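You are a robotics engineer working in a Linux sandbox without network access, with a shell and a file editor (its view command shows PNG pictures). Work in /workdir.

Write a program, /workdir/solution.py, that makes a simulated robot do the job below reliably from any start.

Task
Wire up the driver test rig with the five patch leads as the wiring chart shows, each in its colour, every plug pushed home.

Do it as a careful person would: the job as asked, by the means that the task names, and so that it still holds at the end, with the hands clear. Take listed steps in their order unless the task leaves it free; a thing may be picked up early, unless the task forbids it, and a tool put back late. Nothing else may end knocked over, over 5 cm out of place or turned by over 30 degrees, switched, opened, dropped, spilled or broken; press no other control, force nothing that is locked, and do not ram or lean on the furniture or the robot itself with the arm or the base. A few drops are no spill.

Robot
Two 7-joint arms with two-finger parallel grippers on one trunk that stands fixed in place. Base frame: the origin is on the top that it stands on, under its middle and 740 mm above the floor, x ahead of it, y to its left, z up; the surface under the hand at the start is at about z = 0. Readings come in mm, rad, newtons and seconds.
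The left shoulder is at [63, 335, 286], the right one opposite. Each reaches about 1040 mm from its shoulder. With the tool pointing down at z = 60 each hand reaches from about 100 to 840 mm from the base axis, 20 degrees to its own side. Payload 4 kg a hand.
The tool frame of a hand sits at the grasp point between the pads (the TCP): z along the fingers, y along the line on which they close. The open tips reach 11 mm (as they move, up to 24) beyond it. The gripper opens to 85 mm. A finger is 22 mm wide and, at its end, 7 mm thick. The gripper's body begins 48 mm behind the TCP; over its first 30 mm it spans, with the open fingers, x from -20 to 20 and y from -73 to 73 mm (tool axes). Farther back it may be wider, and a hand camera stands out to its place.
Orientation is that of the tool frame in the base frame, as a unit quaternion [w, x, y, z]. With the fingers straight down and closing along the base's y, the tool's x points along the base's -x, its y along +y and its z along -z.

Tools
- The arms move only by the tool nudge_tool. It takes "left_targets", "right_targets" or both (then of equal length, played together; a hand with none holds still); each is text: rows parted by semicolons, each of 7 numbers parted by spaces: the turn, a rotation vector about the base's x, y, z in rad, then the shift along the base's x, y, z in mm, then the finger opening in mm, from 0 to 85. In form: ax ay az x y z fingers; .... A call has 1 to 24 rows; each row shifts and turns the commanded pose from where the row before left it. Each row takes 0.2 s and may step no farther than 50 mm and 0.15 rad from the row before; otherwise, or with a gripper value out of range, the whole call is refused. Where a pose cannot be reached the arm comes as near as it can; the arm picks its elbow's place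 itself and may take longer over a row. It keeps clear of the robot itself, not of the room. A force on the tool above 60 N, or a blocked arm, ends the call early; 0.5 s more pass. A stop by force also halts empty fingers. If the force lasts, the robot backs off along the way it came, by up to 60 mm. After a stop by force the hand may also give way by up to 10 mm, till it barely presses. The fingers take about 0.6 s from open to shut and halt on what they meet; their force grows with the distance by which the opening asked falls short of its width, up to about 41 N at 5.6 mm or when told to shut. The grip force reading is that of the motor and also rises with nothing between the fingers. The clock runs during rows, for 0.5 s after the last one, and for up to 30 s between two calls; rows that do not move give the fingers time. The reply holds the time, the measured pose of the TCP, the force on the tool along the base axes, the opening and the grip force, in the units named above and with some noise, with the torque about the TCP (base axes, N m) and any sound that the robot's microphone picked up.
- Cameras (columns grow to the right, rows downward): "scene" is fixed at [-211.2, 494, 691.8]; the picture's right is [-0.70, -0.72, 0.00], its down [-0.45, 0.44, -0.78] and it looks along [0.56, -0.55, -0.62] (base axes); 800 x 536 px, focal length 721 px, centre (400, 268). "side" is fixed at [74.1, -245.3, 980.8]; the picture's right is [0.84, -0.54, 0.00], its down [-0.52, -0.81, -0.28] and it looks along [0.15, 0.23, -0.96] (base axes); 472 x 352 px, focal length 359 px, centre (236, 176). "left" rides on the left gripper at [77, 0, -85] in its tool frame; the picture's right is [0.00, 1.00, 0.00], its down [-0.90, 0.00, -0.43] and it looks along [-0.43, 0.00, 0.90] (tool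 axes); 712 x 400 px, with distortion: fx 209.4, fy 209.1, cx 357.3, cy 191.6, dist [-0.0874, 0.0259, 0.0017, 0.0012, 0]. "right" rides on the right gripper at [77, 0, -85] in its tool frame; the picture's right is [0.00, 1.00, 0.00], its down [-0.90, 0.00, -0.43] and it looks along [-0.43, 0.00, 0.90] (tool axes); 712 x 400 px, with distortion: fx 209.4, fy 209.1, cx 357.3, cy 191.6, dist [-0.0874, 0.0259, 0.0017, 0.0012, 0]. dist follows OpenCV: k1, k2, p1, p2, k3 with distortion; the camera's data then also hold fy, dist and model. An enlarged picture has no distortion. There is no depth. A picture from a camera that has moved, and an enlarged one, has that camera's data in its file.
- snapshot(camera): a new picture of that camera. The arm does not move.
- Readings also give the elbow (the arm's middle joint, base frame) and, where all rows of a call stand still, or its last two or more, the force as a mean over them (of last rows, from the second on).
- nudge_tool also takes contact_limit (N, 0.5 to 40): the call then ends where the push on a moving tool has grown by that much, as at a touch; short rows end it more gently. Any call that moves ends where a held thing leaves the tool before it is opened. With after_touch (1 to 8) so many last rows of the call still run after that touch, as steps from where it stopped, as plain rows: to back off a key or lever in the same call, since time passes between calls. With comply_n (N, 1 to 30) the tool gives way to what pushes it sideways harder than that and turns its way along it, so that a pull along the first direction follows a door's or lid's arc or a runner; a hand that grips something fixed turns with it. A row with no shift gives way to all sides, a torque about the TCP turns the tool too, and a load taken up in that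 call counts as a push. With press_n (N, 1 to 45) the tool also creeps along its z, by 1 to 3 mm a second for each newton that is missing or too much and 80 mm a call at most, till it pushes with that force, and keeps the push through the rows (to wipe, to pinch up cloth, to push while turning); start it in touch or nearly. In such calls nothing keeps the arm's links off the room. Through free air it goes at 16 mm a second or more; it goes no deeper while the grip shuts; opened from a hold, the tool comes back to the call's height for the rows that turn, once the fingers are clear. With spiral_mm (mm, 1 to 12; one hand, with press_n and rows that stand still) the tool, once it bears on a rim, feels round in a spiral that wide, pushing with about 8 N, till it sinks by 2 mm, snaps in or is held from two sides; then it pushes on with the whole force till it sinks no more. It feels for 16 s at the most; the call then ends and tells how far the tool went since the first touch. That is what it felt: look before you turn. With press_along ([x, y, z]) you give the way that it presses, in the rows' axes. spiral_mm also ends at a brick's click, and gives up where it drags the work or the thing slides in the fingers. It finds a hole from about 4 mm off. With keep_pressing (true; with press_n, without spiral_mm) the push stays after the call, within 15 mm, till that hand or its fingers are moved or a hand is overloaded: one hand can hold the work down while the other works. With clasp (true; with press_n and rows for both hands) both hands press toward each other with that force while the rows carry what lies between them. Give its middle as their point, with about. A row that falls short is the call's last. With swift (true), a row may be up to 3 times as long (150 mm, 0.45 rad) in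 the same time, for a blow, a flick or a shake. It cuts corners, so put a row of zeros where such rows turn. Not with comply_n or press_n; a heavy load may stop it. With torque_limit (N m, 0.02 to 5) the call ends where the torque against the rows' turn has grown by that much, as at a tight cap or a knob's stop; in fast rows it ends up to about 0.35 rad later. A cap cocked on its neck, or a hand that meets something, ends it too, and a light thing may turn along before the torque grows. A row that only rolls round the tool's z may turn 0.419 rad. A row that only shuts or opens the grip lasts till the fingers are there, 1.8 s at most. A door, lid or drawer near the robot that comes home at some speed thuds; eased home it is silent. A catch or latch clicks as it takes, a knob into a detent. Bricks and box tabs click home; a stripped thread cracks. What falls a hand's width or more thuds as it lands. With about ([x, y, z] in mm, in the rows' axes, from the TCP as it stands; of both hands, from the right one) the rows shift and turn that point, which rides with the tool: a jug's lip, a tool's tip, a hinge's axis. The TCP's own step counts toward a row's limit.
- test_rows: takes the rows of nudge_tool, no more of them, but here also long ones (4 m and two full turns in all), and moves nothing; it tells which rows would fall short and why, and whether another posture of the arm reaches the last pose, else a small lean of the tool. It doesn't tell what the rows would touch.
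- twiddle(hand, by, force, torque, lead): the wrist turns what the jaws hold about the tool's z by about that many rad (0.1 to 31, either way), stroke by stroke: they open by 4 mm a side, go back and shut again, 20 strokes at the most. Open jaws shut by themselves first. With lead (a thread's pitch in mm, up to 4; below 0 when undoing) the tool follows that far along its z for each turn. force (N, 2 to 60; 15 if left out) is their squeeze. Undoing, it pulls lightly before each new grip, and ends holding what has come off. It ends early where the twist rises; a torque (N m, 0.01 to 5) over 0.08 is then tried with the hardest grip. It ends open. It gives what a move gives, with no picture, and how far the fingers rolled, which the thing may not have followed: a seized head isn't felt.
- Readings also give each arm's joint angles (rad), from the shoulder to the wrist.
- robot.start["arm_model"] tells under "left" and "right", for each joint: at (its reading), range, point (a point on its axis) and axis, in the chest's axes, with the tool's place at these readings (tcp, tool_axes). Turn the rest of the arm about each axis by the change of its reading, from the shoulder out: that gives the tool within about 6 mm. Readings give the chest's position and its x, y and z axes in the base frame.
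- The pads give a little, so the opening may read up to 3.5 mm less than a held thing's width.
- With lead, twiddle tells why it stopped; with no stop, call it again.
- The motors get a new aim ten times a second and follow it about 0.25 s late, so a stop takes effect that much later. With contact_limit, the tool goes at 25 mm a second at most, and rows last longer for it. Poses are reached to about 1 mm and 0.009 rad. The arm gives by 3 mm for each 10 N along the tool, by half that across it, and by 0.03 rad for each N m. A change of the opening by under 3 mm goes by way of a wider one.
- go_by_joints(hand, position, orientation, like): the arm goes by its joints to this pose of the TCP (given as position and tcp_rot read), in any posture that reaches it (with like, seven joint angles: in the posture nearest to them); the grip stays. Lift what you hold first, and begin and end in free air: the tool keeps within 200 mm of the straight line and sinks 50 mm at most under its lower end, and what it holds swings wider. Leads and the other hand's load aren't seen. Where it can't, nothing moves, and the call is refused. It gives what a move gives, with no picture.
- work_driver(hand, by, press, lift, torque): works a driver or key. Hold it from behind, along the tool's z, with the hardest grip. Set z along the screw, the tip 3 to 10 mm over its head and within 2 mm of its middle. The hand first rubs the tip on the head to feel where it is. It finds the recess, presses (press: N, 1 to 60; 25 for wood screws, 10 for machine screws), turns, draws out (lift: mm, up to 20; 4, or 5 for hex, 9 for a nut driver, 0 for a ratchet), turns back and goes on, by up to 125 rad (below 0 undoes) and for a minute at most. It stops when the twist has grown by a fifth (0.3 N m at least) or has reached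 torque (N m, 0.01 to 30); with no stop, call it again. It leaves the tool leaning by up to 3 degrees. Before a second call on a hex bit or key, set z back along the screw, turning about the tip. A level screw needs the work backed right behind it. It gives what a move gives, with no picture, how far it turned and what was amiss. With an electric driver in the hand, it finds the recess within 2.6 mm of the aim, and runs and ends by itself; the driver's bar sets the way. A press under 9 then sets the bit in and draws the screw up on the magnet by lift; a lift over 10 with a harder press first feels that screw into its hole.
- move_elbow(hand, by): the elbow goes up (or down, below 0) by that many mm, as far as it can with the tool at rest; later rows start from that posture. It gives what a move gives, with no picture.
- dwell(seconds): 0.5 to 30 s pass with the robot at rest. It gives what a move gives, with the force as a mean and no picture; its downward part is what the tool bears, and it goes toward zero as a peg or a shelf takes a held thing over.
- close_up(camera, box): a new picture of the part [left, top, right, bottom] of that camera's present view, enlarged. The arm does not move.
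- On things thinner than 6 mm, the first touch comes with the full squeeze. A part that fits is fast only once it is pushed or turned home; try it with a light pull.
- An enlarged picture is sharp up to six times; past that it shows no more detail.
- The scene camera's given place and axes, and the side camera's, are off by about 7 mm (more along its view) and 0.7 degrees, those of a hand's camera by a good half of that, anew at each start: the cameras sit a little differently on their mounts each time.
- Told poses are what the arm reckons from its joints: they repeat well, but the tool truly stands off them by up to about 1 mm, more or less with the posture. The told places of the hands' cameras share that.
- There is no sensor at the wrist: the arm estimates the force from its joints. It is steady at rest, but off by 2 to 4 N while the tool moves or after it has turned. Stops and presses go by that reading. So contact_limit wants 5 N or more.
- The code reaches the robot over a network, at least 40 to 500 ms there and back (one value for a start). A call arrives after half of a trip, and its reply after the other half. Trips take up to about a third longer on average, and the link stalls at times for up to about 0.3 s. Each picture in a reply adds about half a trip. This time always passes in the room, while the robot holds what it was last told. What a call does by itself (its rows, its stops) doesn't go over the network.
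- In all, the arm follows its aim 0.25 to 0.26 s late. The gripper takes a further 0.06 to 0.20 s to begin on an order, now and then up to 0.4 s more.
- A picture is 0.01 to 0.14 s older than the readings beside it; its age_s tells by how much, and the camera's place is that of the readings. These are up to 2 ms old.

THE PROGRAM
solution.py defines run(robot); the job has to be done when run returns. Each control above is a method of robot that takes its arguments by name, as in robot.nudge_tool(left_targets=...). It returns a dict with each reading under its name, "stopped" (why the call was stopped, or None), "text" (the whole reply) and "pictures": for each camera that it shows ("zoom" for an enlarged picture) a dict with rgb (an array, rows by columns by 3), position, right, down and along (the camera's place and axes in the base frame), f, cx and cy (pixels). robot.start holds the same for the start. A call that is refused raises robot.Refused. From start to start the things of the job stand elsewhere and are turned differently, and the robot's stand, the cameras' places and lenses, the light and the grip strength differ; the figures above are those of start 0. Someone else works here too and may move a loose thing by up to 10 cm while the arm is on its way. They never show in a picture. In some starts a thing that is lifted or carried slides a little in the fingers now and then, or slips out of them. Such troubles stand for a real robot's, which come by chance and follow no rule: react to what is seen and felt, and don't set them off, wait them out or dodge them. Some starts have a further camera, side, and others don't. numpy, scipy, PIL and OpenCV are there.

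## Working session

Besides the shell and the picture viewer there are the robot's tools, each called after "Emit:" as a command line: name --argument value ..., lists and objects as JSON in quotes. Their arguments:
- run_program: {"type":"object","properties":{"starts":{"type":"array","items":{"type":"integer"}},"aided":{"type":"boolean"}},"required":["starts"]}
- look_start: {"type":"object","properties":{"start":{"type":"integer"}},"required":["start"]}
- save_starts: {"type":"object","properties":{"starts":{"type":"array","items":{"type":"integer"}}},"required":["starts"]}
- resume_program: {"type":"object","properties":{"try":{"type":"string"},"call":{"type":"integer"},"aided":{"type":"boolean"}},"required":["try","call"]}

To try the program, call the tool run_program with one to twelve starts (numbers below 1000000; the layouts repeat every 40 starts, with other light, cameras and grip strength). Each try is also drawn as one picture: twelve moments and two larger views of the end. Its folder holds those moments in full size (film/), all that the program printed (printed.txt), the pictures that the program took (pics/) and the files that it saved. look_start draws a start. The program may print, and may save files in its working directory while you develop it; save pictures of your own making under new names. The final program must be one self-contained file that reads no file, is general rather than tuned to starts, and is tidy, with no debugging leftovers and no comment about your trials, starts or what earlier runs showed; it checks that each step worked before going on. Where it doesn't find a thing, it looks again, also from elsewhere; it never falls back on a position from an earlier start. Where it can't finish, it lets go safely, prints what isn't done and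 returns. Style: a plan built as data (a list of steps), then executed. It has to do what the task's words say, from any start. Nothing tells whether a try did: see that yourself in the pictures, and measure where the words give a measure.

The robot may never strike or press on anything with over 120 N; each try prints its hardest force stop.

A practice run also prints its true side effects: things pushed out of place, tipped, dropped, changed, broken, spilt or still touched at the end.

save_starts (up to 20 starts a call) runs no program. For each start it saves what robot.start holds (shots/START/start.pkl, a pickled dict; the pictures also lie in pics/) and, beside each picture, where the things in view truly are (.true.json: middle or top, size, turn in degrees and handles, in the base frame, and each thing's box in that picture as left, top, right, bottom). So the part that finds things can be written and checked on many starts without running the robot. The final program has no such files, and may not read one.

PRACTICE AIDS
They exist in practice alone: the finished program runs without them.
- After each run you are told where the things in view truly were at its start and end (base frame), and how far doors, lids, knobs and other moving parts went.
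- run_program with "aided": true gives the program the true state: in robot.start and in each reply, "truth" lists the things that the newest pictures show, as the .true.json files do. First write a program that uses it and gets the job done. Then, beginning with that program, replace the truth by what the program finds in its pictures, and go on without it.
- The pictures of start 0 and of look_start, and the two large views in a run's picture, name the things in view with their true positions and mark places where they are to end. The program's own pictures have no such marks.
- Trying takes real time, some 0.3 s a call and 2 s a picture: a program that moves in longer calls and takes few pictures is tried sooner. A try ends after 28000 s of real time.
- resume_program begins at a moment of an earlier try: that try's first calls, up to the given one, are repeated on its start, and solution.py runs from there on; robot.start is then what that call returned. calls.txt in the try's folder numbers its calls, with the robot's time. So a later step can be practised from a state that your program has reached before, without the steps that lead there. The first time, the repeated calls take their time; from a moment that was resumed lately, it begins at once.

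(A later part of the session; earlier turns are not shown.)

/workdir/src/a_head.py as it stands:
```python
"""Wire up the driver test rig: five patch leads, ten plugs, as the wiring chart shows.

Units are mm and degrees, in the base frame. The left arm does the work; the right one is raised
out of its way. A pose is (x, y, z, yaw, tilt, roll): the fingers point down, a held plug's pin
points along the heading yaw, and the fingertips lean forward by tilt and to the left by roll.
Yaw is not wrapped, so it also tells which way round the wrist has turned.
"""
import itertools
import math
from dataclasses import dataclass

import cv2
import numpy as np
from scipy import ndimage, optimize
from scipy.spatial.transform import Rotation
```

```bash
cd /workdir; cat src/c_rig.py src/e_held.py src/g_room.py
```

```text
# ---------------------------------------------------------------- the fingers, the sockets and the chart

SOCKET_COUNT = 10
DISC_RADIUS = 9.0
RING_RADIUS = 2.7


@dataclass
class Rig:
    """The row of box faces: a point of it at socket height, the way into it, the sockets along it."""
    origin: np.ndarray
    yaw: float
    along: np.ndarray = None

    @property
    def inward(self):
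        return heading(self.yaw)

    @property
    def left(self):
        return heading(self.yaw + 90)

    def socket(self, index):
        return self.origin + self.along[index] * self.left

    def point(self, before, along, z=0.0):
        """The place that far before the faces and that far along the row."""
        before, along = np.asarray(before)[..., None], np.asarray(along)[..., None]
        return self.origin * [1, 1, 0] - before * self.inward + along * self.left + z * UP

    def local(self, points):
        """How far points lie before the faces and along the row."""
        offset = np.asarray(points)[..., :2] - self.origin[:2]
        return -offset @ self.inward[:2], offset @ self.left[:2]


class FingerOutline:
    """The edges of the two open fingers against a bright ground: they show where the camera sits."""

    def __init__(self, view, gap):
        y = gap / 2
        edges = [((10, y + 2, 8.6), (10, y + 5.5, 8.6), 6), ((5, y, 11), (-5, y, 11), 10), ((-11, y, 3), (-11, y, -22), 14)]
        one = np.vstack([np.linspace(*edge) for edge in edges])
        self.view, self.points = view, np.vstack([one, one * [1, -1, 1]])
        bright = cv2.GaussianBlur(view.rgb.max(2), (0, 0), 0.8)
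        level = 0.45 * np.percentile(bright, 15) + 0.45 * np.percentile(bright, 75)
        dark = cv2.morphologyEx((bright < level).astype(np.uint8), cv2.MORPH_OPEN, np.ones((5, 5), np.uint8)) > 0
        signed = np.where(dark, 0.5 - ndimage.distance_transform_edt(dark), ndimage.distance_transform_edt(~dark) - 0.5)
        self.distance = cv2.GaussianBlur(signed.astype(np.float32), (0, 0), 1.0)

    def misfit(self, shift=0.0):
        uv = self.view.project_tool(self.points - shift)
        return ndimage.map_coordinates(self.distance, [uv[..., 1], uv[..., 0]], order=1, cval=20.0)

    def place_camera(self):
        shifts = np.array(list(itertools.product(np.arange(-14.0, 14.1), repeat=3)))
        best = shifts[np.minimum(np.abs(self.misfit(shifts[:, None])), 5.0).mean(1).argmin()]
        self.view.mount.shift = self.view.mount.shift + optimize.least_squares(self.misfit, best, loss="cauchy").x
        return np.median(np.abs(self.misfit())) < 1.5


def annulus(inner, outer, scale):
    reach = int(outer / scale) + 1
    radius = scale * np.hypot(*np.mgrid[-reach:reach + 1, -reach:reach + 1])
    kernel = ((radius >= inner) & (radius <= outer)).astype(np.float32)
    return kernel / kernel.sum()


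def face_picture(view, rig, along, height, scale):
    """The plane of the faces between two places along the row, seen from straight before it."""
    corner = rig.origin + along[1] * rig.left + height * UP
    grid = plane_grid(corner, -scale * rig.left, -scale * UP, int((along[1] - along[0]) / scale), int(2 * height / scale))
    return view.sample(grid), grid


def find_driver(views):
    """A first idea of the rig, from the foot of the orange driver box."""
    scale = 2.0
    grid = plane_grid((250, -330, 0), (0, scale, 0), (scale, 0, 0), 330, 140)
    found = np.zeros(grid.shape[:2], bool)
    for view in views:
        red, green, blue = np.moveaxis(np.nan_to_num(view.sample(grid)), -1, 0)
        found |= (red - green > 0.3) & (green - blue > 0.25) & (red - green < 1.1)
    found = ndimage.binary_opening(found, np.ones((4, 12)))
    labels, count = ndimage.label(ndimage.binary_closing(np.pad(found, 20), np.ones((1, 30)))[20:-20, 20:-20])
    for label in sorted(range(1, count + 1), key=lambda label: -np.sum(labels == label)):
        points = grid[labels == label]
        front = np.percentile(points[:, 0], 3)
        low, high = np.percentile(points[points[:, 0] < front + 14, 1], [1, 99])
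        if 165 < high - low < 250:
            return Rig(np.array([front, (low + high) / 2 + 65, 36.0]), 0.0)
    return None


def disc_centre(view, rig, guess):
    """The middle of a socket's disc in the picture, from a circle fitted to its rim."""
    angles = np.linspace(0, 2 * np.pi, 48, endpoint=False)
    spokes = np.cos(angles)[:, None] * rig.left + np.sin(angles)[:, None] * UP
    radii = np.arange(5.5, 12.6, 0.2)
    for _ in range(2):
        profile = view.sample(guess + spokes[:, None] * radii[:, None])
        step = np.nan_to_num(np.linalg.norm(np.exp(profile[:, 4:] / 2) - np.exp(profile[:, :-4] / 2), axis=2)) ** 3
        rim = (step * radii[2:-2]).sum(1) / (step.sum(1) + 1e-9)
        terms = np.c_[np.cos(angles), np.sin(angles), np.ones(48), np.cos(2 * angles)]
        fit = optimize.least_squares(lambda x: terms @ x - rim, [0, 0, DISC_RADIUS, 0], loss="cauchy", f_scale=0.2)
        guess = guess + fit.x[0] * rig.left + fit.x[1] * UP
    good = np.median(np.abs(fit.fun)) < 0.25 and abs(fit.x[2] - DISC_RADIUS) < 1.2
    return view.project(guess) if good else None


def find_discs(view, rig):
    """Where the picture shows sockets: an even disc of the right size on an even face of another colour."""
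    scale = 0.5
    picture, grid = face_picture(view, rig, (-340, 340), 32, scale)
    seen = np.isfinite(picture[..., 0])
    picture = np.nan_to_num(picture)
    means, spread = [], 0.0
    for kernel in (annulus(4.5, 7.5, scale), annulus(10.5, 12.5, scale)):
        means.append(cv2.filter2D(picture, -1, kernel))
        spread = spread + np.maximum(cv2.filter2D(picture ** 2, -1, kernel) - means[-1] ** 2, 0).sum(2)
    score = np.linalg.norm(means[0] - means[1], axis=2) / np.sqrt(spread + 0.01)
    score[ndimage.minimum_filter(seen, 49, mode="constant") == 0] = 0
    peaks = (score > 1.5) & (score == ndimage.maximum_filter(score, 61))
    return [uv for uv in (disc_centre(view, rig, place) for place in grid[peaks]) if uv is not None]


def measure_rig(views, rough, outline):
    """Fit the rig and the camera's mount to the sockets seen from several places, and to the fingers."""
    seen = [(view, uv) for view in views for uv in find_discs(view, rough)]
    if len(seen) < SOCKET_COUNT:
        return None
    places = np.array([view.on_plane(uv, rough.origin, rough.inward) for view, uv in seen])
    keep = np.flatnonzero(np.abs(places[:, 2] - np.median(places[:, 2])) < 14)
    along = rough.local(places)[1]
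    keep = keep[np.argsort(-along[keep])]
    groups = np.split(keep, np.flatnonzero(-np.diff(along[keep]) > 20) + 1)
    if len(groups) != SOCKET_COUNT:
        return None
    mount = views[0].mount

    def rig_of(x):
        return Rig(rough.point(x[6], 0.0, x[7]), rough.yaw + x[8], x[9:])

    def misfit(x):
        mount.shift, mount.turn, rig = x[:3], np.radians(x[3:6]), rig_of(x)
        sockets = [seen[i][0].project(rig.socket(k)) - seen[i][1] for k, group in enumerate(groups) for i in group]
        return np.concatenate([np.ravel(sockets), outline.misfit(), x[3:6] / 0.3])

    first = np.r_[mount.shift, np.degrees(mount.turn), 0, rough.origin[2], 0, [along[g].mean() for g in groups]]
    best = optimize.least_squares(misfit, first, loss="soft_l1").x
    errors = misfit(best)[:2 * len(keep)]
    rig = rig_of(best)
    middle = (rig.along[0] + rig.along[-1]) / 2
    good = np.percentile(np.abs(errors), 90) < 3.0 and np.all(np.abs(np.diff(rig.along) + 65) < 35)
    return Rig(rig.origin + middle * rig.left, rig.yaw, rig.along - middle) if good else None


def read_chart(view):
    """The colours of the chart's ten dots, in the order of the sockets from the left."""
    smooth = cv2.GaussianBlur(view.rgb, (0, 0), 1.0)
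    pale = (smooth.min(2) > 0.7 * smooth.max(2)) & (smooth.min(2) > np.percentile(smooth.min(2), 60))
    hue, strength, value = np.moveaxis(cv2.cvtColor(smooth / np.median(smooth[pale], 0), cv2.COLOR_RGB2HSV), -1, 0)
    vivid = (strength > 0.4) & (value > 0.3)
    masks = {"red": vivid & ((hue < 13) | (hue > 335)), "yellow": vivid & (hue > 39) & (hue < 75),
             "green": vivid & (hue > 95) & (hue < 170), "blue": vivid & (hue > 200) & (hue < 250),
             "black": (strength < 0.4) & (value < 0.42)}
    for width in (9, 7, 11):
        dots = []
        for colour, mask in masks.items():
            round_only = cv2.morphologyEx(mask.astype(np.uint8), cv2.MORPH_OPEN,
                                          cv2.getStructuringElement(cv2.MORPH_ELLIPSE, (width, width)))
            _, _, boxes, middles = cv2.connectedComponentsWithStats(round_only)
            dots += [(*middle, colour) for box, middle in zip(boxes, middles) if max(box[2:4]) < 2.8 * width]
        for one, other in itertools.combinations([dot for dot in dots if dot[2] != "black"], 2):
            if abs(one[0] - other[0]) > 150:
                slope = (other[1] - one[1]) / (other[0] - one[0])
                row = [dot for dot in dots if abs(dot[1] - one[1] - slope * (dot[0] - one[0])) < 5]
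                colours = [dot[2] for dot in sorted(row, reverse=True)]
                if sorted(colours) == sorted(2 * list(masks)):
                    return colours
    return None



# ---------------------------------------------------------------- the plug in the fingers

GRIP_BEHIND_TIP = 38.0
# A plug's outline as the hand's camera sees it from behind and above. Each row is a point (along the plug from
# its tip, to the side, upward), whether the edge there runs along the plug, and a weight: below 0 where no edge is.
OUTLINE = np.array([(t, side * v, m, lengthwise, weight) for side in (1, -1) for t, v, m, lengthwise, weight in (
    (-61.6, 2.8, 0, 1, -1), (-60.4, 2.8, 0, 1, -1), (-58.7, 2.2, -1.4, 0, 2), (-58.5, 2.5, 0, 1, 1), (-57, 2.6, 0, 1, 1),
    (-47.2, 3.7, -4.9, 0, 1), (-47.2, 4.2, -4.4, 0, 1), (-17, 0.9, 5.45, 0, 1.5), (-17, 2.85, 4.65, 0, 1.5), (-17, 4.3, 3.5, 0, 1),
    (-6, 2, 0, 1, 1), (-2.5, 2, 0, 1, 1), (-1.3, 1.5, 1.1, 1, 1.5), (-0.3, 1.0, 1.1, 1, 1.5), (0, 2.3, 1.1, 1, -1),
    (1.2, 1.1, 1.1, 1, -1), (2, 2, 1.1, 1, -1))])


@dataclass
class Hold:
    """How a plug sits in the hand: its pin's tip in the tool frame, the tool's tilt when it was gripped level,
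    and how far it has since pitched in the fingers, pin up."""
    tip: np.ndarray
    tilt: float
    pitch: float = 0.0

    @property
    def axes(self):
        """Ahead, left and up of the level plug in the tool frame, as the rows of a matrix."""
        return attitude(pose_at(np.zeros(2), 0, 0, self.tilt))

    def pitched(self, pitch):
        """The hold after the plug has turned to this pitch between the pads."""
        swing = GRIP_BEHIND_TIP * (heading(pitch) - heading(self.pitch))[:2] @ self.axes[[0, 2]]
        return Hold(self.tip + swing, self.tilt, pitch)


def see_hold(view, hold):
    """Fit the plug's outline to a picture: how it truly sits in the fingers; None if it does not show."""
    ahead, left, up = axes = hold.axes
    scale, low = 0.2, np.array([-85.0, -8.0])
    strip = plane_grid(hold.tip + low @ axes[:2], scale * ahead, scale * left, 600, 80)
    strip = cv2.GaussianBlur(np.nan_to_num(lookup(view.log, view.project_tool(strip))), (0, 0), 1.0)
    steps = np.stack([np.roll(strip, 2, axis) - np.roll(strip, -2, axis) for axis in (1, 0)], 2)
    edges = np.hypot(np.linalg.norm(chroma(steps), axis=-1), 0.5 * steps.mean(-1))
    edges /= edges + 0.12
    eye = axes @ (view.camera()[0] - hold.tip)
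    along, across, above, lengthwise, weights = (OUTLINE + [GRIP_BEHIND_TIP, 0, 0, 0, 0]).T
    ends = np.c_[weights * (along < 0), weights * (along > 0)] / weights.clip(0).sum()

    def fit(*ranges):
        guesses = np.stack(np.meshgrid(*ranges), -1).reshape(-1, 3)
        slide, rise, pitch = guesses.T[..., None]
        cos, sin = np.cos(np.radians(pitch)), np.sin(np.radians(pitch))
        spread = eye[2] / (eye[2] - rise - along * sin - above * cos)
        matches = []
        for side in np.arange(-0.8, 0.9, 0.4):
            points = np.stack(np.broadcast_arrays(slide + along * cos - above * sin - GRIP_BEHIND_TIP, across + side), -1)
            found = np.nan_to_num(lookup(edges, (eye[:2] + (points - eye[:2]) * spread[..., None] - low) / scale))
            matches.append(np.where(lengthwise, found[..., 1], found[..., 0]) @ ends)
        oddness = np.log1p((slide / 3) ** 2) + np.log1p((rise / (1 + np.abs(pitch) / 6)) ** 2) + np.log1p((pitch / 6) ** 2)
        scores = np.max(matches, axis=0).sum(1) - 0.02 * oddness[:, 0]
        return guesses[scores.argmax()], scores.max()

    best, _ = fit(np.arange(-14, 14.1, 0.5), np.arange(-9, 7.6, 1.0), np.arange(-28, 33, 1.0))
    (slide, rise, pitch), score = fit(*(value + np.linspace(-reach, reach, 9) for value, reach in zip(best, (0.8, 1.0, 1.6))))
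    note("held", np.array([slide, rise, pitch]), score)  # DBG
    return Hold(hold.tip + slide * ahead + rise * up, hold.tilt).pitched(pitch) if score > 0.33 else None


# ---------------------------------------------------------------- where the hand can go and how it can grip

HOVER = 110.0            # how far back along its axis the hand stands to look at what it will pick up
CARRY_HEIGHT = 95.0
HANG_HEIGHT = 400.0      # a lead held by one plug then hangs clear of the bench
TETHER = 260.0           # how far a plug is laid from the other end of its lead at the most
UPRIGHT = 3.0            # this little tilt keeps the knuckles off the boxes
GRIP_OFFSET = -9.0
GAPS = {"plug": (9.3, 13.0), "seated plug": (9.3, 19.0), "cable": (0.7, 4.0)}
LEANS = np.array(list(itertools.product((UPRIGHT, 12, 22, 30, 36, -10, -20, -30, -38, -46), (0, -8, 8))))
# What the hand keeps out of, each from corner to corner as (before the faces, along the row, height):
# the boxes, the wall on the right and the tools that are stored on the left.
KEEP_OUT = np.array([((-999, -999, 0), (0, 999, 97)), ((-999, -999, 0), (999, -573, 999)), ((0, 440, 0), (240, 999, 65)),
                     ((0, 430, 0), (90, 999, 100)), ((0, 585, 0), (240, 999, 135))], float)


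@dataclass
class Grasp:
    """A way to grip a piece of a lead. Only a firm one will do for plugging in."""
    piece: Piece
    pose: np.ndarray
    firm: bool
    cost: float


def grip_pose(place, yaw, tilt=UPRIGHT, roll=0.0, kind="plug"):
    """The pose with the fingers round a piece that lies at this place, their tips down at the bench."""
    height, clearance = (BARREL_RADIUS, 1.0) if kind == "plug" else (CABLE_RADIUS, 0.0)
    pose = pose_at(place, height, yaw, tilt, roll)
    axis, (tilt, roll) = attitude(pose)[..., 2], np.abs(np.sin(np.radians(np.moveaxis(pose[..., 4:], -1, 0))))
    tips = clearance + 11 * tilt + 17 * roll
    return shifted(pose, -axis * (TIP_REACH + (height - tips) / axis[..., 2])[..., None])


def hold_of(piece, pose):
    """How a plug that lies on the bench sits in a hand that grips it in this pose."""
    tip = (np.append(piece.place, BARREL_RADIUS) + PIN_TIP * heading(piece.yaw) - pose[:3]) @ attitude(pose)
    return Hold(tip * [1, 0, 1], pose[4])


def usual_hold(tilt=UPRIGHT):
    return hold_of(Piece("plug", "", np.zeros(2), 0.0), grip_pose(np.array([GRIP_OFFSET + tilt / 7, 0.0]), 0.0, tilt))


def drawn_back(pose, by=HOVER):
    return shifted(pose, -by * attitude(pose)[..., 2])


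class Room:
    """Which poses the left arm can take between the boxes, the wall and the robot's own posts."""

    def __init__(self, arm, rig):
        self.arm, self.rig = arm, rig
        before, along = np.meshgrid(np.arange(100.0, 281, 20), np.arange(-340.0, 341, 20))
        self.spots = rig.point(before.ravel(), along.ravel())[:, :2]

    def allows(self, pose):
        wrist, turn = self.arm.wrist(pose), self.arm.wrist_turn(pose)
        stretch, plane = np.linalg.norm(wrist, axis=-1), heading(bearing(wrist) + 90)
        balls, radii = pose[..., None, :3] + HAND[:, :3] @ np.swapaxes(attitude(pose), -1, -2), HAND[:, 3]
        local = np.stack([*self.rig.local(balls), balls[..., 2]], -1)
        clear = ((balls[..., 2] > radii + 12) | (radii < 10)) & (distance(balls, np.zeros(2)) > radii + 50)
        for low, high in KEEP_OUT:
            clear &= np.linalg.norm(local - np.clip(local, low, high), axis=-1) > radii + 3
        for post in SHOULDERS.values():
            clear &= distance(balls, post) > radii + 66
        out = distance(wrist, np.zeros(2)) > np.maximum(235, self.arm.least_radius(wrist[..., 2]))
        return (clear.all(-1) & out & (stretch > 258) & (stretch < 700) & (turn > -12) & (turn < 320)
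                & (np.abs(plane @ self.arm.shoulder) > 110))

    def first_allowed(self, poses):
        """Of each row of poses the first that the arm can take, and whether there is one."""
        allowed = self.allows(poses)
        return np.take_along_axis(poses, allowed.argmax(-1)[..., None, None], -2)[..., 0, :], allowed.any(-1)

    def on_bench(self, points):
        before, along = self.rig.local(points)
        past_posts = (points[..., 0] > 112) | (np.abs(points[..., 1]) < 278)
        return (before > 5) & (along > -580) & (along < 435) & past_posts & (distance(points, np.zeros(2)) > 70)

    def ease(self, places, yaws, spread, turn):
        """How sure it is, from 0 to 1, that a plug laid about there can be gripped upright."""
        hits = []
        for (x, y), error in itertools.product(((1, 0), (-1, 0), (0, 1), (0, -1)), (-turn, 0, turn)):
            yaw = (yaws + error + 70) % 360 - 70
            hits.append(self.allows(grip_pose(places + spread * np.array([x, y]), yaw)) * np.where(yaw > 200, 0.7, 1.0))
        return np.mean(hits, axis=0)

    def grasps(self, piece):
        """All the ways to grip this piece: upright or leaning, from either end."""
        leans = LEANS if piece.kind == "plug" else LEANS[LEANS[:, 1] == 0]
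        for turn in (0, 360, 180, -180):
            forward = turn % 360 == 0 and piece.kind == "plug"
            places = piece.place + (forward * GRIP_OFFSET + leans[:, :1] / 7) * heading(piece.yaw + turn)[:2]
            poses = grip_pose(places, piece.yaw + turn, *leans.T, piece.kind)
            for pose in poses[self.allows(poses) & self.allows(drawn_back(poses))]:
                firm = forward and 0 < pose[4] < 15
                yield Grasp(piece, pose, firm, abs(pose[4] - UPRIGHT) / 25 + abs(pose[5]) / 12 + 2.0 * (not firm))

    def aim_pose(self, hold, index, standoff=0.0):
        """The pose with the held plug on a socket's axis and its tip that far before the face; None if out of reach."""
        inward = self.rig.inward
        poses = pose_at(np.zeros(2), 0, self.rig.yaw, hold.tilt, np.array([0, -7, 7, -14, 14, -21, 21, -28]))
        poses = shifted(poses, self.rig.socket(index) - attitude(poses) @ hold.tip)
        usable = self.allows(shifted(poses, 10 * inward)) & self.allows(shifted(poses, -14 * inward))
        return shifted(poses[usable.argmax()], -standoff * inward) if usable.any() else None

    def hang_pose(self, spots):
        """Poses from which a lead hangs down to these spots, and whether the arm can take them."""
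        places = spots + 70 * self.rig.inward[:2]
        return self.first_allowed(pose_at(places[..., None, :], HANG_HEIGHT, 0, np.array([UPRIGHT, -10, -20, -30])))


def finger_room(top, grasp):
    """How much lies in the fingers' way at the least, with the opening and the slide along the piece that give that."""
    on_cable = grasp.piece.kind == "cable"
    own = CABLE_RADIUS + 1 if on_cable else BARREL_RADIUS
    openings = {20: 0.0, 17: 0.3} if on_cable or grasp.pose[5] else {24: 0.0, 20: 0.15, 17: 0.4, 32: 0.1}
    tips = drawn_back(grasp.pose, -20)
    choices = []
    for (opening, dislike), slide in itertools.product(openings.items(), (0, -3, 3)):
        bands = ((opening / 2 - 1, opening / 2 + 8.5), (own + 2, max(opening / 2, own + 3)))
        cost = sum(10 * top.cover(top.things, mirrored(patch((slide - 11, slide + 11), band, 1.0)), tips, tips[3]) for band in bands)
        choices.append((cost + dislike + abs(slide) / 12, opening, slide))
    return min(choices)
```

```bash
cd /workdir; cat src/d_bench.py; cat pu.py co.py rdn.py trk2.py
```

```text
# ---------------------------------------------------------------- the leads on the bench

# Each colour's log(red / green) and log(blue / green), less those of the bench mat.
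COLOURS = {"red": (1.33, 0.03), "yellow": (0.35, -0.98), "blue": (-0.25, 0.67), "green": (-0.64, -0.46),
           "black": (0.21, 0.13)}
# A plug along its axis, from its middle: the barrel's two ends, the pin's tip, the end of the cable sleeve.
BARREL_FRONT, BARREL_REAR, PIN_TIP, SLEEVE_END = 13.5, -17.5, 29.5, -29.5
PIN_LENGTH, TAPER = PIN_TIP - BARREL_FRONT, 4.5
BARREL_RADIUS, CABLE_RADIUS = 6.0, 1.75


def chroma(log):
    return np.stack([log[..., 0] - log[..., 1], log[..., 2] - log[..., 1]], -1)


def ramp(value, low, high):
    return np.clip((value - low) / (high - low), 0.0, 1.0)


def tint(shade, colour):
    """How much, from 0 to 1, these chromas are of that colour."""
    aim = np.array(COLOURS[colour], np.float32)
    size = float(np.linalg.norm(aim))
    along, across = shade @ (aim / size), np.abs(shade @ (np.array([-aim[1], aim[0]]) / size))
    if colour == "black":
        return ramp(along, 0.04, 0.16) * ramp(along + across, 0.7, 0.5) * ramp(across, 0.25, 0.15)
    return ramp(along / size, 0.25, 0.7) * ramp(across / np.maximum(along, 0.05), 0.6, 0.35)


def patch(along, across, step=1.5):
    """Points that fill a rectangle."""
    sides = [np.linspace(low, high, max(2, round((high - low) / step) + 1)) for low, high in (along, across)]
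    return np.array(list(itertools.product(*sides)))


def disc(radius, scale):
    return (annulus(0, radius, scale) > 0).astype(np.uint8)


def mirrored(points):
    return np.vstack([points, points * [1, -1]])


def placed(points, places, yaws):
    """Points given along and across a thing, for each of its places and headings."""
    angles = np.radians(yaws)[..., None]
    cos, sin = np.cos(angles), np.sin(angles)
    turned = np.stack([cos * points[:, 0] - sin * points[:, 1], sin * points[:, 0] + cos * points[:, 1]], -1)
    return np.asarray(places)[..., None, :2] + turned


@dataclass
class Piece:
    """A piece of a lead that the fingers can take: a "plug" or a stretch of "cable"."""
    kind: str
    colour: str
    place: np.ndarray
    yaw: float
    score: float = 1.0


class TopView:
    """The bench from above, true to scale at one height, with a map for each colour and one for bare metal."""

    BARREL = patch((BARREL_REAR + 1, BARREL_FRONT - 1), (-4.7, 4.7), 1.9)
    FLANKS = mirrored(np.vstack([patch((BARREL_REAR, BARREL_FRONT), (7.3, 8.8), 2), patch((-30, -24), (5, 8), 2)]))
    AHEAD = patch((BARREL_FRONT + 2, BARREL_FRONT + 7), (-5, 5))
    SLEEVE = patch((-34, -20), (-1, 1))
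    PIN = patch((BARREL_FRONT + 4, PIN_TIP - 1), (-0.8, 0.8))
    LINE = patch((-14, 14), (-0.5, 0.5), 2)
    VERGES = mirrored(patch((-14, 14), (4.5, 12), 2.5))

    def __init__(self, views, low, high, scale, on_bench, height=BARREL_RADIUS):
        self.low, self.scale = np.array(low, float), scale
        columns, rows = (int((high[k] - low[k]) / scale) for k in (0, 1))
        self.grid = plane_grid((*low, height), (scale, 0, 0), (0, scale, 0), columns, rows)
        open_bench = on_bench(self.grid)
        self.seen = np.zeros((rows, columns), bool)
        shade, light = np.zeros((rows, columns, 2), np.float32), np.zeros((rows, columns), np.float32)
        slant = np.full((rows, columns), np.inf)
        for view in views:
            log = view.sample(self.grid)
            shown = np.isfinite(log[..., 0])
            if np.sum(shown & open_bench) < 500:
                continue
            log = np.where(shown[..., None], log - np.median(log[shown & open_bench], 0), 0)
            off_middle = np.abs(view.project(self.grid)[..., 0] - view.rgb.shape[1] / 2)
            use = shown & (off_middle < slant)
            slant[use], shade[use], light[use] = off_middle[use], chroma(log)[use], log.mean(2)[use]
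            self.seen |= shown
        self.seen &= open_bench
        coarse = cv2.resize(np.clip(128 + 60 * light, 0, 255).astype(np.uint8), None, fx=scale / 2, fy=scale / 2)
        light -= (cv2.resize(cv2.medianBlur(coarse, 19), (columns, rows)).astype(np.float32) - 128) / 60
        self.maps = {colour: tint(shade, colour) * self.seen for colour in COLOURS}
        neutral = self.maps["black"].astype(np.float32)
        thick = cv2.morphologyEx(neutral * ramp(light, 0.6, 0.3), cv2.MORPH_OPEN, disc(3.6, scale))
        broad = cv2.erode((tint(shade, "black") > 0.3).astype(np.uint8), disc(14, scale))
        thick *= 1 - cv2.dilate(broad, disc(26, scale))
        dark = (0.6 * neutral + 0.4 * (neutral > 0.2) * ramp(light, -0.1, -0.35)) * ramp(light, 0.1, -0.15)
        self.metal = (neutral - thick) * ramp(light, -0.1, 0.2)
        self.maps["black"] = np.maximum(dark, thick)
        speck = np.ones((round(1.2 / scale) * 2 + 1,) * 2, np.uint8)
        self.maps["black"] *= 1 - cv2.dilate(self.maps["red"], speck)
        self.maps = {colour: cv2.morphologyEx(layer.astype(np.float32), cv2.MORPH_CLOSE, speck)
                     for colour, layer in self.maps.items()}
        self.things = np.maximum.reduce(list(self.maps.values()))

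    def at(self, layer, points):
        return np.nan_to_num(lookup(layer.astype(np.float32, copy=False), (points[..., :2] - self.low) / self.scale))

    def clutter(self, places, radius, colour):
        """The share of the bench round these places that leads of other colours cover."""
        others = np.maximum.reduce([layer for name, layer in self.maps.items() if name != colour])
        return self.at(cv2.filter2D(others, -1, annulus(0, radius, self.scale)), places)

    def lying_on(self, colour):
        """The colours that break this one's line: those leads lie on top of it."""
        own = (self.maps[colour] > 0.6).astype(np.uint8)
        reach = round(11 / self.scale)
        between = np.zeros(own.shape, bool)
        for angle in range(0, 180, 15):
            end = np.round(reach * (1 + heading(angle)[:2])).astype(int).tolist()
            ray = cv2.line(np.zeros((2 * reach + 1,) * 2, np.uint8), (reach, reach), end, 1)
            between |= (cv2.dilate(own, ray) & cv2.dilate(own, ray[::-1, ::-1].copy())) > 0
        return {name for name, layer in self.maps.items()
                if name != colour and np.sum(between & (own == 0) & (layer > 0.6)) * self.scale ** 2 > 5}

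    def cover(self, layer, points, places, yaws):
        """The layer's mean over a pattern of points, laid at each of these places and headings."""
        return self.at(layer, placed(points, places, yaws)).mean(-1)

    def likeness(self, colour, places, yaws):
        own = self.maps[colour]
        terms = ((1.0, own, self.BARREL), (-0.6, own, self.FLANKS), (-0.4, own, self.AHEAD),
                 (0.25, own, self.SLEEVE), (0.25, self.metal, self.PIN))
        return sum(weight * self.cover(layer, points, places, yaws) for weight, layer, points in terms)

    def plugs(self, colour):
        """The plugs of that colour, the clearest first."""
        thick = cv2.filter2D(self.maps[colour], -1, annulus(0, 5, self.scale))
        seeds = (thick > 0.5) & (thick == ndimage.maximum_filter(thick, int(9 / self.scale)))
        order = np.argsort(-thick[seeds])
        found, tried = [], np.zeros((0, 2))
        for seed in self.grid[seeds][order][:, :2]:
            if len(tried) < 60 and np.all(np.linalg.norm(tried - seed, axis=1) > 8):
                tried = np.vstack([tried, seed])
                found.append(self.best_plug(colour, seed))
        kept = []
        for plug in sorted(found, key=lambda plug: -plug.score):
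            if plug.score > 0.86 and not any(self.overlap(plug, other) for other in kept):
                kept.append(plug)
        return kept

    @staticmethod
    def overlap(one, other):
        offset = one.place - other.place
        return abs(offset @ heading(other.yaw)[:2]) < 28 and abs(offset @ heading(other.yaw + 90)[:2]) < 9

    def best_plug(self, colour, seed):
        yaws, slides = (np.ravel(a) for a in np.meshgrid(np.arange(0.0, 360, 10), np.arange(-12.0, 17, 3)))
        places = seed + slides[:, None] * np.c_[np.cos(np.radians(yaws)), np.sin(np.radians(yaws))]
        best = self.likeness(colour, places, yaws).argmax()
        pose = np.array([*places[best], yaws[best]])
        around = np.array(list(itertools.product((0, -1, 1), repeat=3))) * [1, 1, 3]
        for step in (1.5, 1.5, 0.8, 0.8, 0.4, 0.4, 0.2):
            poses = pose + step * around
            scores = self.likeness(colour, poses[:, :2], poses[:, 2])
            pose = poses[scores.argmax()]
        return Piece("plug", colour, pose[:2], wrap(pose[2]), float(scores.max()))

    def cables(self, colour):
        """Stretches of that colour's cable that lie straight and free, the clearest first."""
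        thin = cv2.filter2D(self.maps[colour], -1, annulus(0, 2, self.scale))
        places = self.grid[(thin > 0.5) & (thin == ndimage.maximum_filter(thin, int(7 / self.scale)))][:400, None, :2]
        yaws = np.arange(0.0, 180, 5)
        scores = self.cover(self.maps[colour], self.LINE, places, yaws) - 2 * self.cover(self.things, self.VERGES, places, yaws)
        pieces = [Piece("cable", colour, place[0], yaws[row.argmax()], row.max()) for place, row in zip(places, scores)]
        return sorted((piece for piece in pieces if piece.score > 0.6), key=lambda piece: -piece.score)

    def stand_out(self, colour, socket, yaw):
        """How far the plug in a socket stands out from home, by its barrel's rear end; endless if none shows there."""
        outs = np.arange(-8.0, 16, 0.5)
        rears = socket - (outs[:, None] + BARREL_FRONT - BARREL_REAR + TAPER) * heading(yaw)
        own = self.maps[colour]
        scores = (self.cover(own, patch((0.5, 9), (-5, 5), 1), rears, yaw)
                  - self.cover(own, mirrored(patch((-9, -0.5), (4.2, 5.5), 1)), rears, yaw))
        return outs[scores.argmax()] if scores.max() > 0.33 else math.inf
import sys,re
from ld import *
exec(open('src/a_head.py').read()+open('src/b_geom.py').read())
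np.set_printoptions(precision=1,suppress=True,linewidth=200)
R=[]
for run in sys.argv[1:]:
    st,L=load(run);C={e[5]['call']:e for e in L};ent=None
    for l in open(f'runs/{run}/notes.txt'):
        w=l.split()
        if len(w)<3: continue
        if w[2]=='enter': ent=int(w[0]);first=True
        if w[2]=='push' and ent and first:
            first=False;c=int(w[0]);a,b,n=C[ent][3],C[c][3],C[ent-1][3]
            d=np.array(b['left_position'])-n['left_position']
            rot=np.degrees(Rotation.from_matrix(from_quaternion(b['left_tcp_rot'])@from_quaternion(n['left_tcp_rot']).T).as_rotvec())
            R.append([*n['left_position'][:2],*(np.array(n['left_force'])),*(np.array(a['left_force'])),*np.array(b['left_force']),*d,*rot,'snap' in l])
R=np.array(R,float);np.save('tmp/pu.npy',R)
for lo,hi in((-400,-200),(-200,-100),(-100,0),(0,100),(100,200),(200,400)):
    S=R[(R[:,1]>lo)&(R[:,1]<=hi)];m=S.mean(0);s=S.std(0)
    print(lo,hi,len(S),'F0',m[2:5],'Fent',m[5:8],'F',m[8:11],s[8:11],'d',m[11:14],s[11:14],'rot',m[14:17],'snap %.2f'%m[17])
import sys
from ld import *
np.set_printoptions(precision=2,suppress=True,linewidth=200)
R=[]
for run in sys.argv[1:]:
    st,L=load(run);C={e[5]['call']:e for e in L}
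    for l in open(f'runs/{run}/notes.txt'):
        w=l.split()
        if len(w)>3 and w[2]=='enter':
            c=int(w[0]);a,b,e=(np.array(C[c-k][3]['left_position']) for k in(2,1,0))
            sh=np.array([float(x) for x in C[c-1][2]['left_targets'].split(';')[0].split()[3:6]])
            R.append([*-sh,*(b-a-sh),*(e-a-sh),float(w[9])])
R=np.array(R);print('before',R[:,:3].mean(0),R[:,:3].std(0));print('after',R[:,3:6].mean(0),R[:,3:6].std(0));print('end',R[:,6:9].mean(0),R[:,6:9].std(0))
print([np.corrcoef(R[:,k],R[:,k+3])[0,1].round(2) for k in range(3)]);print(R[R[:,9]<3.5])
import sys,re
for d in sys.argv[1:]:
    print('==',d)
    prev=None
    for l in open('/workdir/runs/'+d+'/notes.txt'):
        l=l.rstrip()
        l=re.sub(r'stopped in row (\d+) \((\w+) hand\): the force on the tool changed.*',r'TOUCH\1',l)
        l=re.sub(r'stopped in row (\d+) \((\w+) hand\): the force on the tool passed its limit at (\d+) N.*',r'FORCE\3',l)
        l=re.sub(r'; the commanded pose.*','',l)
        print(l[:200])
import sys
from ld import *
exec(open('src/a_head.py').read()+open('src/b_geom.py').read())
np.set_printoptions(precision=1,suppress=True,linewidth=200)
run,name,a,b=sys.argv[1],sys.argv[2],int(sys.argv[3]),int(sys.argv[4])
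st,L=load(run)
for e in L:
    if not a<=e[5]['call']<=b or 'left_position' not in e[3]: continue
    r=e[3];t=r.get('truth');t=t['things'] if isinstance(t,dict) else t;p=np.array(r['left_position'])
    x=min([x for x in t or [] if x['name']==name+' banana plug'],key=lambda x:np.linalg.norm(np.array(x['centre'])-p),default=None)
    ang=Rotation.from_matrix(from_quaternion(r['left_tcp_rot'])@FINGERS_DOWN).as_euler('ZXY',degrees=True)*[1,1,-1]
    print(e[5]['call'],p,ang,np.array(r['left_force']),r['left_finger_gap'],x and (x['centre'],x['yaw'],x['tilt']),r.get('heard') or '',(r['stopped'] or '')[:60],np.array(r['left_joint angles']) if len(sys.argv)>5 else '')
```

View /workdir/start0/pics/000_scene.png

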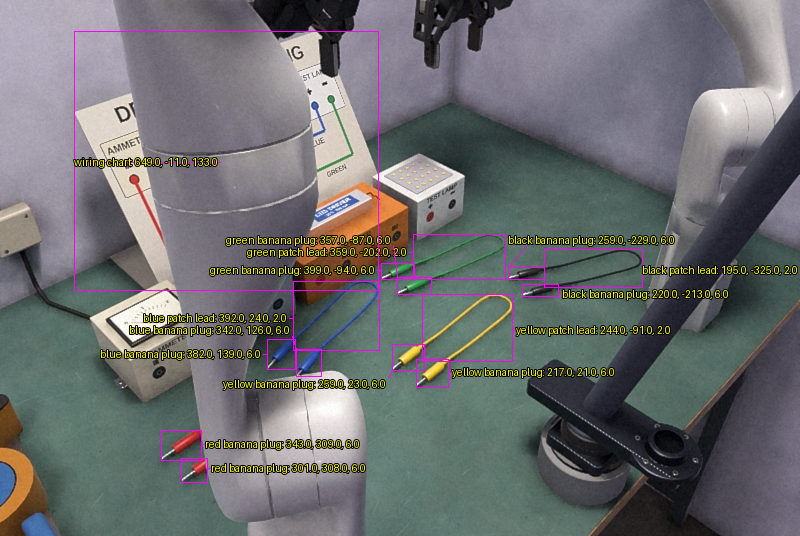

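```bash
cd /workdir; R=$(ls runs | grep '^013'); python3 pu.py $R; for r in $R; do grep -hE " (held|enter|lever|levered|push) " runs/$r/notes.txt; done | head -90 | cut -c1-150
```

```text
-400 -200 27 F0 [-0.1 -0.2  0.9] Fent [-3.9  1.2  0.6] F [-11.3   4.3   3.1] [2.3 1.7 1.7] d [21.5  0.  -0.1] [1.2 0.5 1.6] rot [ 0.3  0.6 -0. ] snap 0.93
-200 -100 16 F0 [1.1 1.  0.8] Fent [-4.5  0.8  1.4] F [-12.2   3.6   3.9] [2.5 1.5 2.3] d [21.1  0.1 -0. ] [1.8 0.5 1.1] rot [ 0.3  0.6 -0.1] snap 0.88
-100 0 25 F0 [0.7 0.5 0.4] Fent [-3.6  0.8  1.1] F [-11.3   1.7   3.8] [2.7 1.6 2.1] d [21.8  0.1  0.8] [1.2 0.4 3.2] rot [ 0.3  0.6 -0.1] snap 0.96
0 100 21 F0 [-0.1  0.7  0.3] Fent [-2.7  0.5  1.4] F [-13.3   1.2   4.4] [1.6 1.5 2.1] d [21.9  0.3  0.2] [0.5 0.5 0.6] rot [ 0.2  0.7 -0.2] snap 1.00
100 200 15 F0 [0.3 0.7 0.7] Fent [-3.3 -0.   1.4] F [-13.4   0.3   5. ] [2.2 1.4 2.1] d [21.6  0.2 -0.1] [0.8 0.4 0.8] rot [ 0.3  0.8 -0.2] snap 0.93
200 400 18 F0 [-0.1  0.8 -0.2] Fent [-2.9 -0.   0.9] F [-14.4  -0.7   5. ] [3.1 1.6 2.7] d [21.3  0.2 -0.1] [1.3 0.7 0.8] rot [ 0.2  0.9 -0.2] snap 0.94
29 t57 held [1. 0.2 0.2] 0.70
32 t64 enter 9 rise 0.00 roll 0.00 depth 8.87 [-5.2 0.1 0.7] gap 11.2
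33 t66 push 14 depth 16.6 [-7.4 2.5 2.1] snap False
49 t100 held [ 0.6 0.5 -2. ] 0.70
52 t108 enter 7 rise 0.00 roll 0.00 depth 7.88 [-3.8 1.4 0.2] gap 11.2
53 t110 push 14 depth 16.6 [-9.4 3.4 2.3] snap False
69 t146 held [ 0.6 0.2 -0.2] 0.68
72 t152 enter 8 rise 0.00 roll 0.00 depth 7.79 [-2.5 -0.1 2.5] gap 11.2
73 t155 push 14 depth 16.8 [-12.3 6.1 3.5] snap False
91 t194 held [-0.9 0.2 -0.2] 0.65
94 t202 enter 6 rise 0.00 roll 0.00 depth 6.22 [-4.2 1.5 2.7] gap 11.2
95 t204 push 14 depth 17.1 [-11. 4. 4.4] snap False
112 t243 held [ 0.8 0.2 -0.4] 0.72
115 t250 enter 2 rise 0.00 roll 0.00 depth 8.14 [-2.4 1.2 1.2] gap 11.2
116 t252 push 14 depth 16.1 [-14. 0.4 5.9] snap False
134 t293 held [-1.5 0.2 0.2] 0.71
137 t300 enter 0 rise 0.00 roll 0.00 depth 7.82 [-2.1 0. 0.5] gap 11.2
138 t303 push 14 depth 16.1 [-15.5 -1.9 5.6] snap False
155 t342 held [0.6 0.2 0. ] 0.75
158 t349 enter 4 rise 0.00 roll 0.00 depth 8.12 [-2.7 -0.7 1.9] gap 11.2
159 t351 push 14 depth 16.4 [-13.7 3.1 5.4] snap False
177 t387 held [-0.7 0.2 0. ] 0.67
180 t394 enter 1 rise 0.00 roll 0.00 depth 8.92 [-3.3 -0.9 3.4] gap 11.2
181 t397 push 14 depth 15.8 [-13.5 -1.5 6.4] snap False
198 t435 held [ 0.6 0.5 -0.4] 0.73
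201 t443 enter 5 rise 0.00 roll 0.00 depth 7.91 [-2.2 0.2 -0.4] gap 11.2
202 t445 push 14 depth 16.4 [-13.3 1.1 5.4] snap False
220 t488 held [-1.7 0. -1. ] 0.56
223 t495 enter 3 rise 0.00 roll 0.00 depth 7.60 [-2.8 0.7 1.2] gap 11.2
224 t498 push 14 depth 16.5 [-14.5 2.4 4.9] snap False
30 t56 held [-0.2 0.2 0.6] 0.64
33 t63 enter 5 rise 0.00 roll 0.00 depth 8.34 [-2.2 1.5 0.3] gap 11.2
34 t65 push 14 depth 17.1 [-13.3 0.1 5.1] snap False
50 t95 held [-0.5 0. 0.6] 0.63
53 t101 enter 3 rise 0.00 roll 0.00 depth 7.00 [-3.1 1.5 2.8] gap 11.2
54 t104 push 14 depth 17.1 [-12.3 1.3 1.5] snap False
70 t137 held [-0.2 0.2 0. ] 0.67
73 t144 enter 9 rise 0.00 roll 0.00 depth 7.82 [-4.4 1.5 0. ] gap 11.2
74 t146 push 14 depth 17.0 [-7.1 4.7 3.1] snap False
92 t181 held [-0.5 0. 0.4] 0.71
95 t188 enter 7 rise 0.00 roll 0.00 depth 7.79 [-4.1 2.7 2.1] gap 11.2
96 t190 push 14 depth 16.9 [-9.9 2.4 2.4] snap False
113 t226 held [-0.2 0.2 0. ] 0.67
116 t232 enter 8 rise 0.00 roll 0.00 depth 7.47 [-4. 1. 0.1] gap 11.2
117 t235 push 14 depth 16.8 [-12. 3.7 6.2] snap False
133 t262 held [-0.4 0.2 -0.6] 0.72
136 t269 enter 6 rise 0.00 roll 0.00 depth 7.39 [-4.1 2.1 1.3] gap 11.2
137 t271 push 14 depth 16.4 [-10.1 0.8 3.7] snap False
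168 t338 held [-0.2 0.5 -0.8] 0.69
171 t344 enter 2 rise 0.00 roll 0.00 depth 7.63 [-1.4 1.3 2.3] gap 11.2
172 t347 push 14 depth 16.7 [-14.4 1.9 4.4] snap False
188 t377 held [-0.5 0. -0.4] 0.69
191 t384 enter 0 rise 0.00 roll 0.00 depth 8.11 [-1.6 -0.7 2. ] gap 11.5
192 t386 push 14 depth 17.0 [-13.4 -0.5 5.8] snap False
210 t425 held [0. 0. 0.4] 0.72
213 t431 enter 4 rise 0.00 roll 0.00 depth 7.81 [-2.8 -0.5 3. ] gap 11.2
214 t433 push 14 depth 16.9 [-13.9 -0.7 3.4] snap False
230 t462 held [-1. 0.2 0.6] 0.68
233 t469 enter 1 rise 0.00 roll 0.00 depth 7.73 [-1.7 -1.5 1.1] gap 11.2
234 t471 push 14 depth 16.6 [-17.9 -1.7 6.7] snap False
30 t51 held [-0.6 0.2 0.2] 0.66
33 t57 enter 8 rise 0.00 roll 0.00 depth 0.61 [-0.4 -0.9 0.8] gap 11.1
35 t59 held [-0.6 0.5 -0.6] 0.61
38 t64 enter 8 rise 2.50 roll 0.00 depth 6.70 [-3.3 -0.6 -2.4] gap 11.1
39 t66 push 14 depth 15.9 [-12.2 5.7 1.5] snap False
57 t100 held [-2. 0. 0.] 0.69
60 t106 enter 6 rise 0.00 roll 0.00 depth 6.97 [-3.7 0.7 1.3] gap 11.1
61 t108 push 14 depth 15.8 [-13.7 2.9 4.7] snap False
95 t189 held [-0.7 2. -6. ] 0.65
98 t195 enter 2 rise 0.00 roll 0.00 depth 4.86 [-7.5 0.1 2.9] gap 11.1
99 t196 lever 8.19 [-6.3 1.5 8.9] gap 11.1
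100 t197 levered 8.29 [-5. 1.9 8.6] gap 11.1
101 t199 push 14 depth 16.2 [-13.8 -0.4 8.3] snap False
120 t231 held [-1. 0.2 -0.4] 0.70
123 t237 enter 0 rise 0.00 roll 0.00 depth 8.10 [-1.2 0.5 2. ] gap 11.1
124 t240 push 14 depth 15.7 [-18.5 0.5 8.9] snap False
142 t277 held [-0.7 0.2 0. ] 0.74
145 t283 enter 4 rise 0.00 roll 0.00 depth 9.06 [-2.8 -0.6 2. ] gap 11.1
146 t285 push 14 depth 15.9 [-12.8 1.9 6.8] snap False
162 t310 held [0. 0. 0.] 0.68
165 t316 enter 1 rise 0.00 roll 0.00 depth 7.75 [-4.9 0.8 1.3] gap 11.1
166 t318 push 14 depth 16.2 [-12.3 -1.7 5.1] snap False
183 t351 held [-1.2 0. 0. ] 0.67
186 t357 enter 9 rise 0.00 roll 0.00 depth 8.60 [-3.4 2.5 1.6] gap 11.1
187 t359 push 14 depth 16.2 [-10.6 4.6 3. ] snap False
205 t388 held [-0.9 0.2 6. ] 0.51
208 t395 enter 7 rise 0.00 roll 0.00 depth 0.71 [-0.4 0.5 0.8] gap 11.1
210 t396 held [-1.1 0.5 3. ] 0.60
213 t402 enter 7 rise 2.50 roll 0.00 depth 4.85 [-5.3 0.2 -2. ] gap 11.1
214 t404 push 14 depth 14.8 [-13.7 3.2 -1. ] snap False
```

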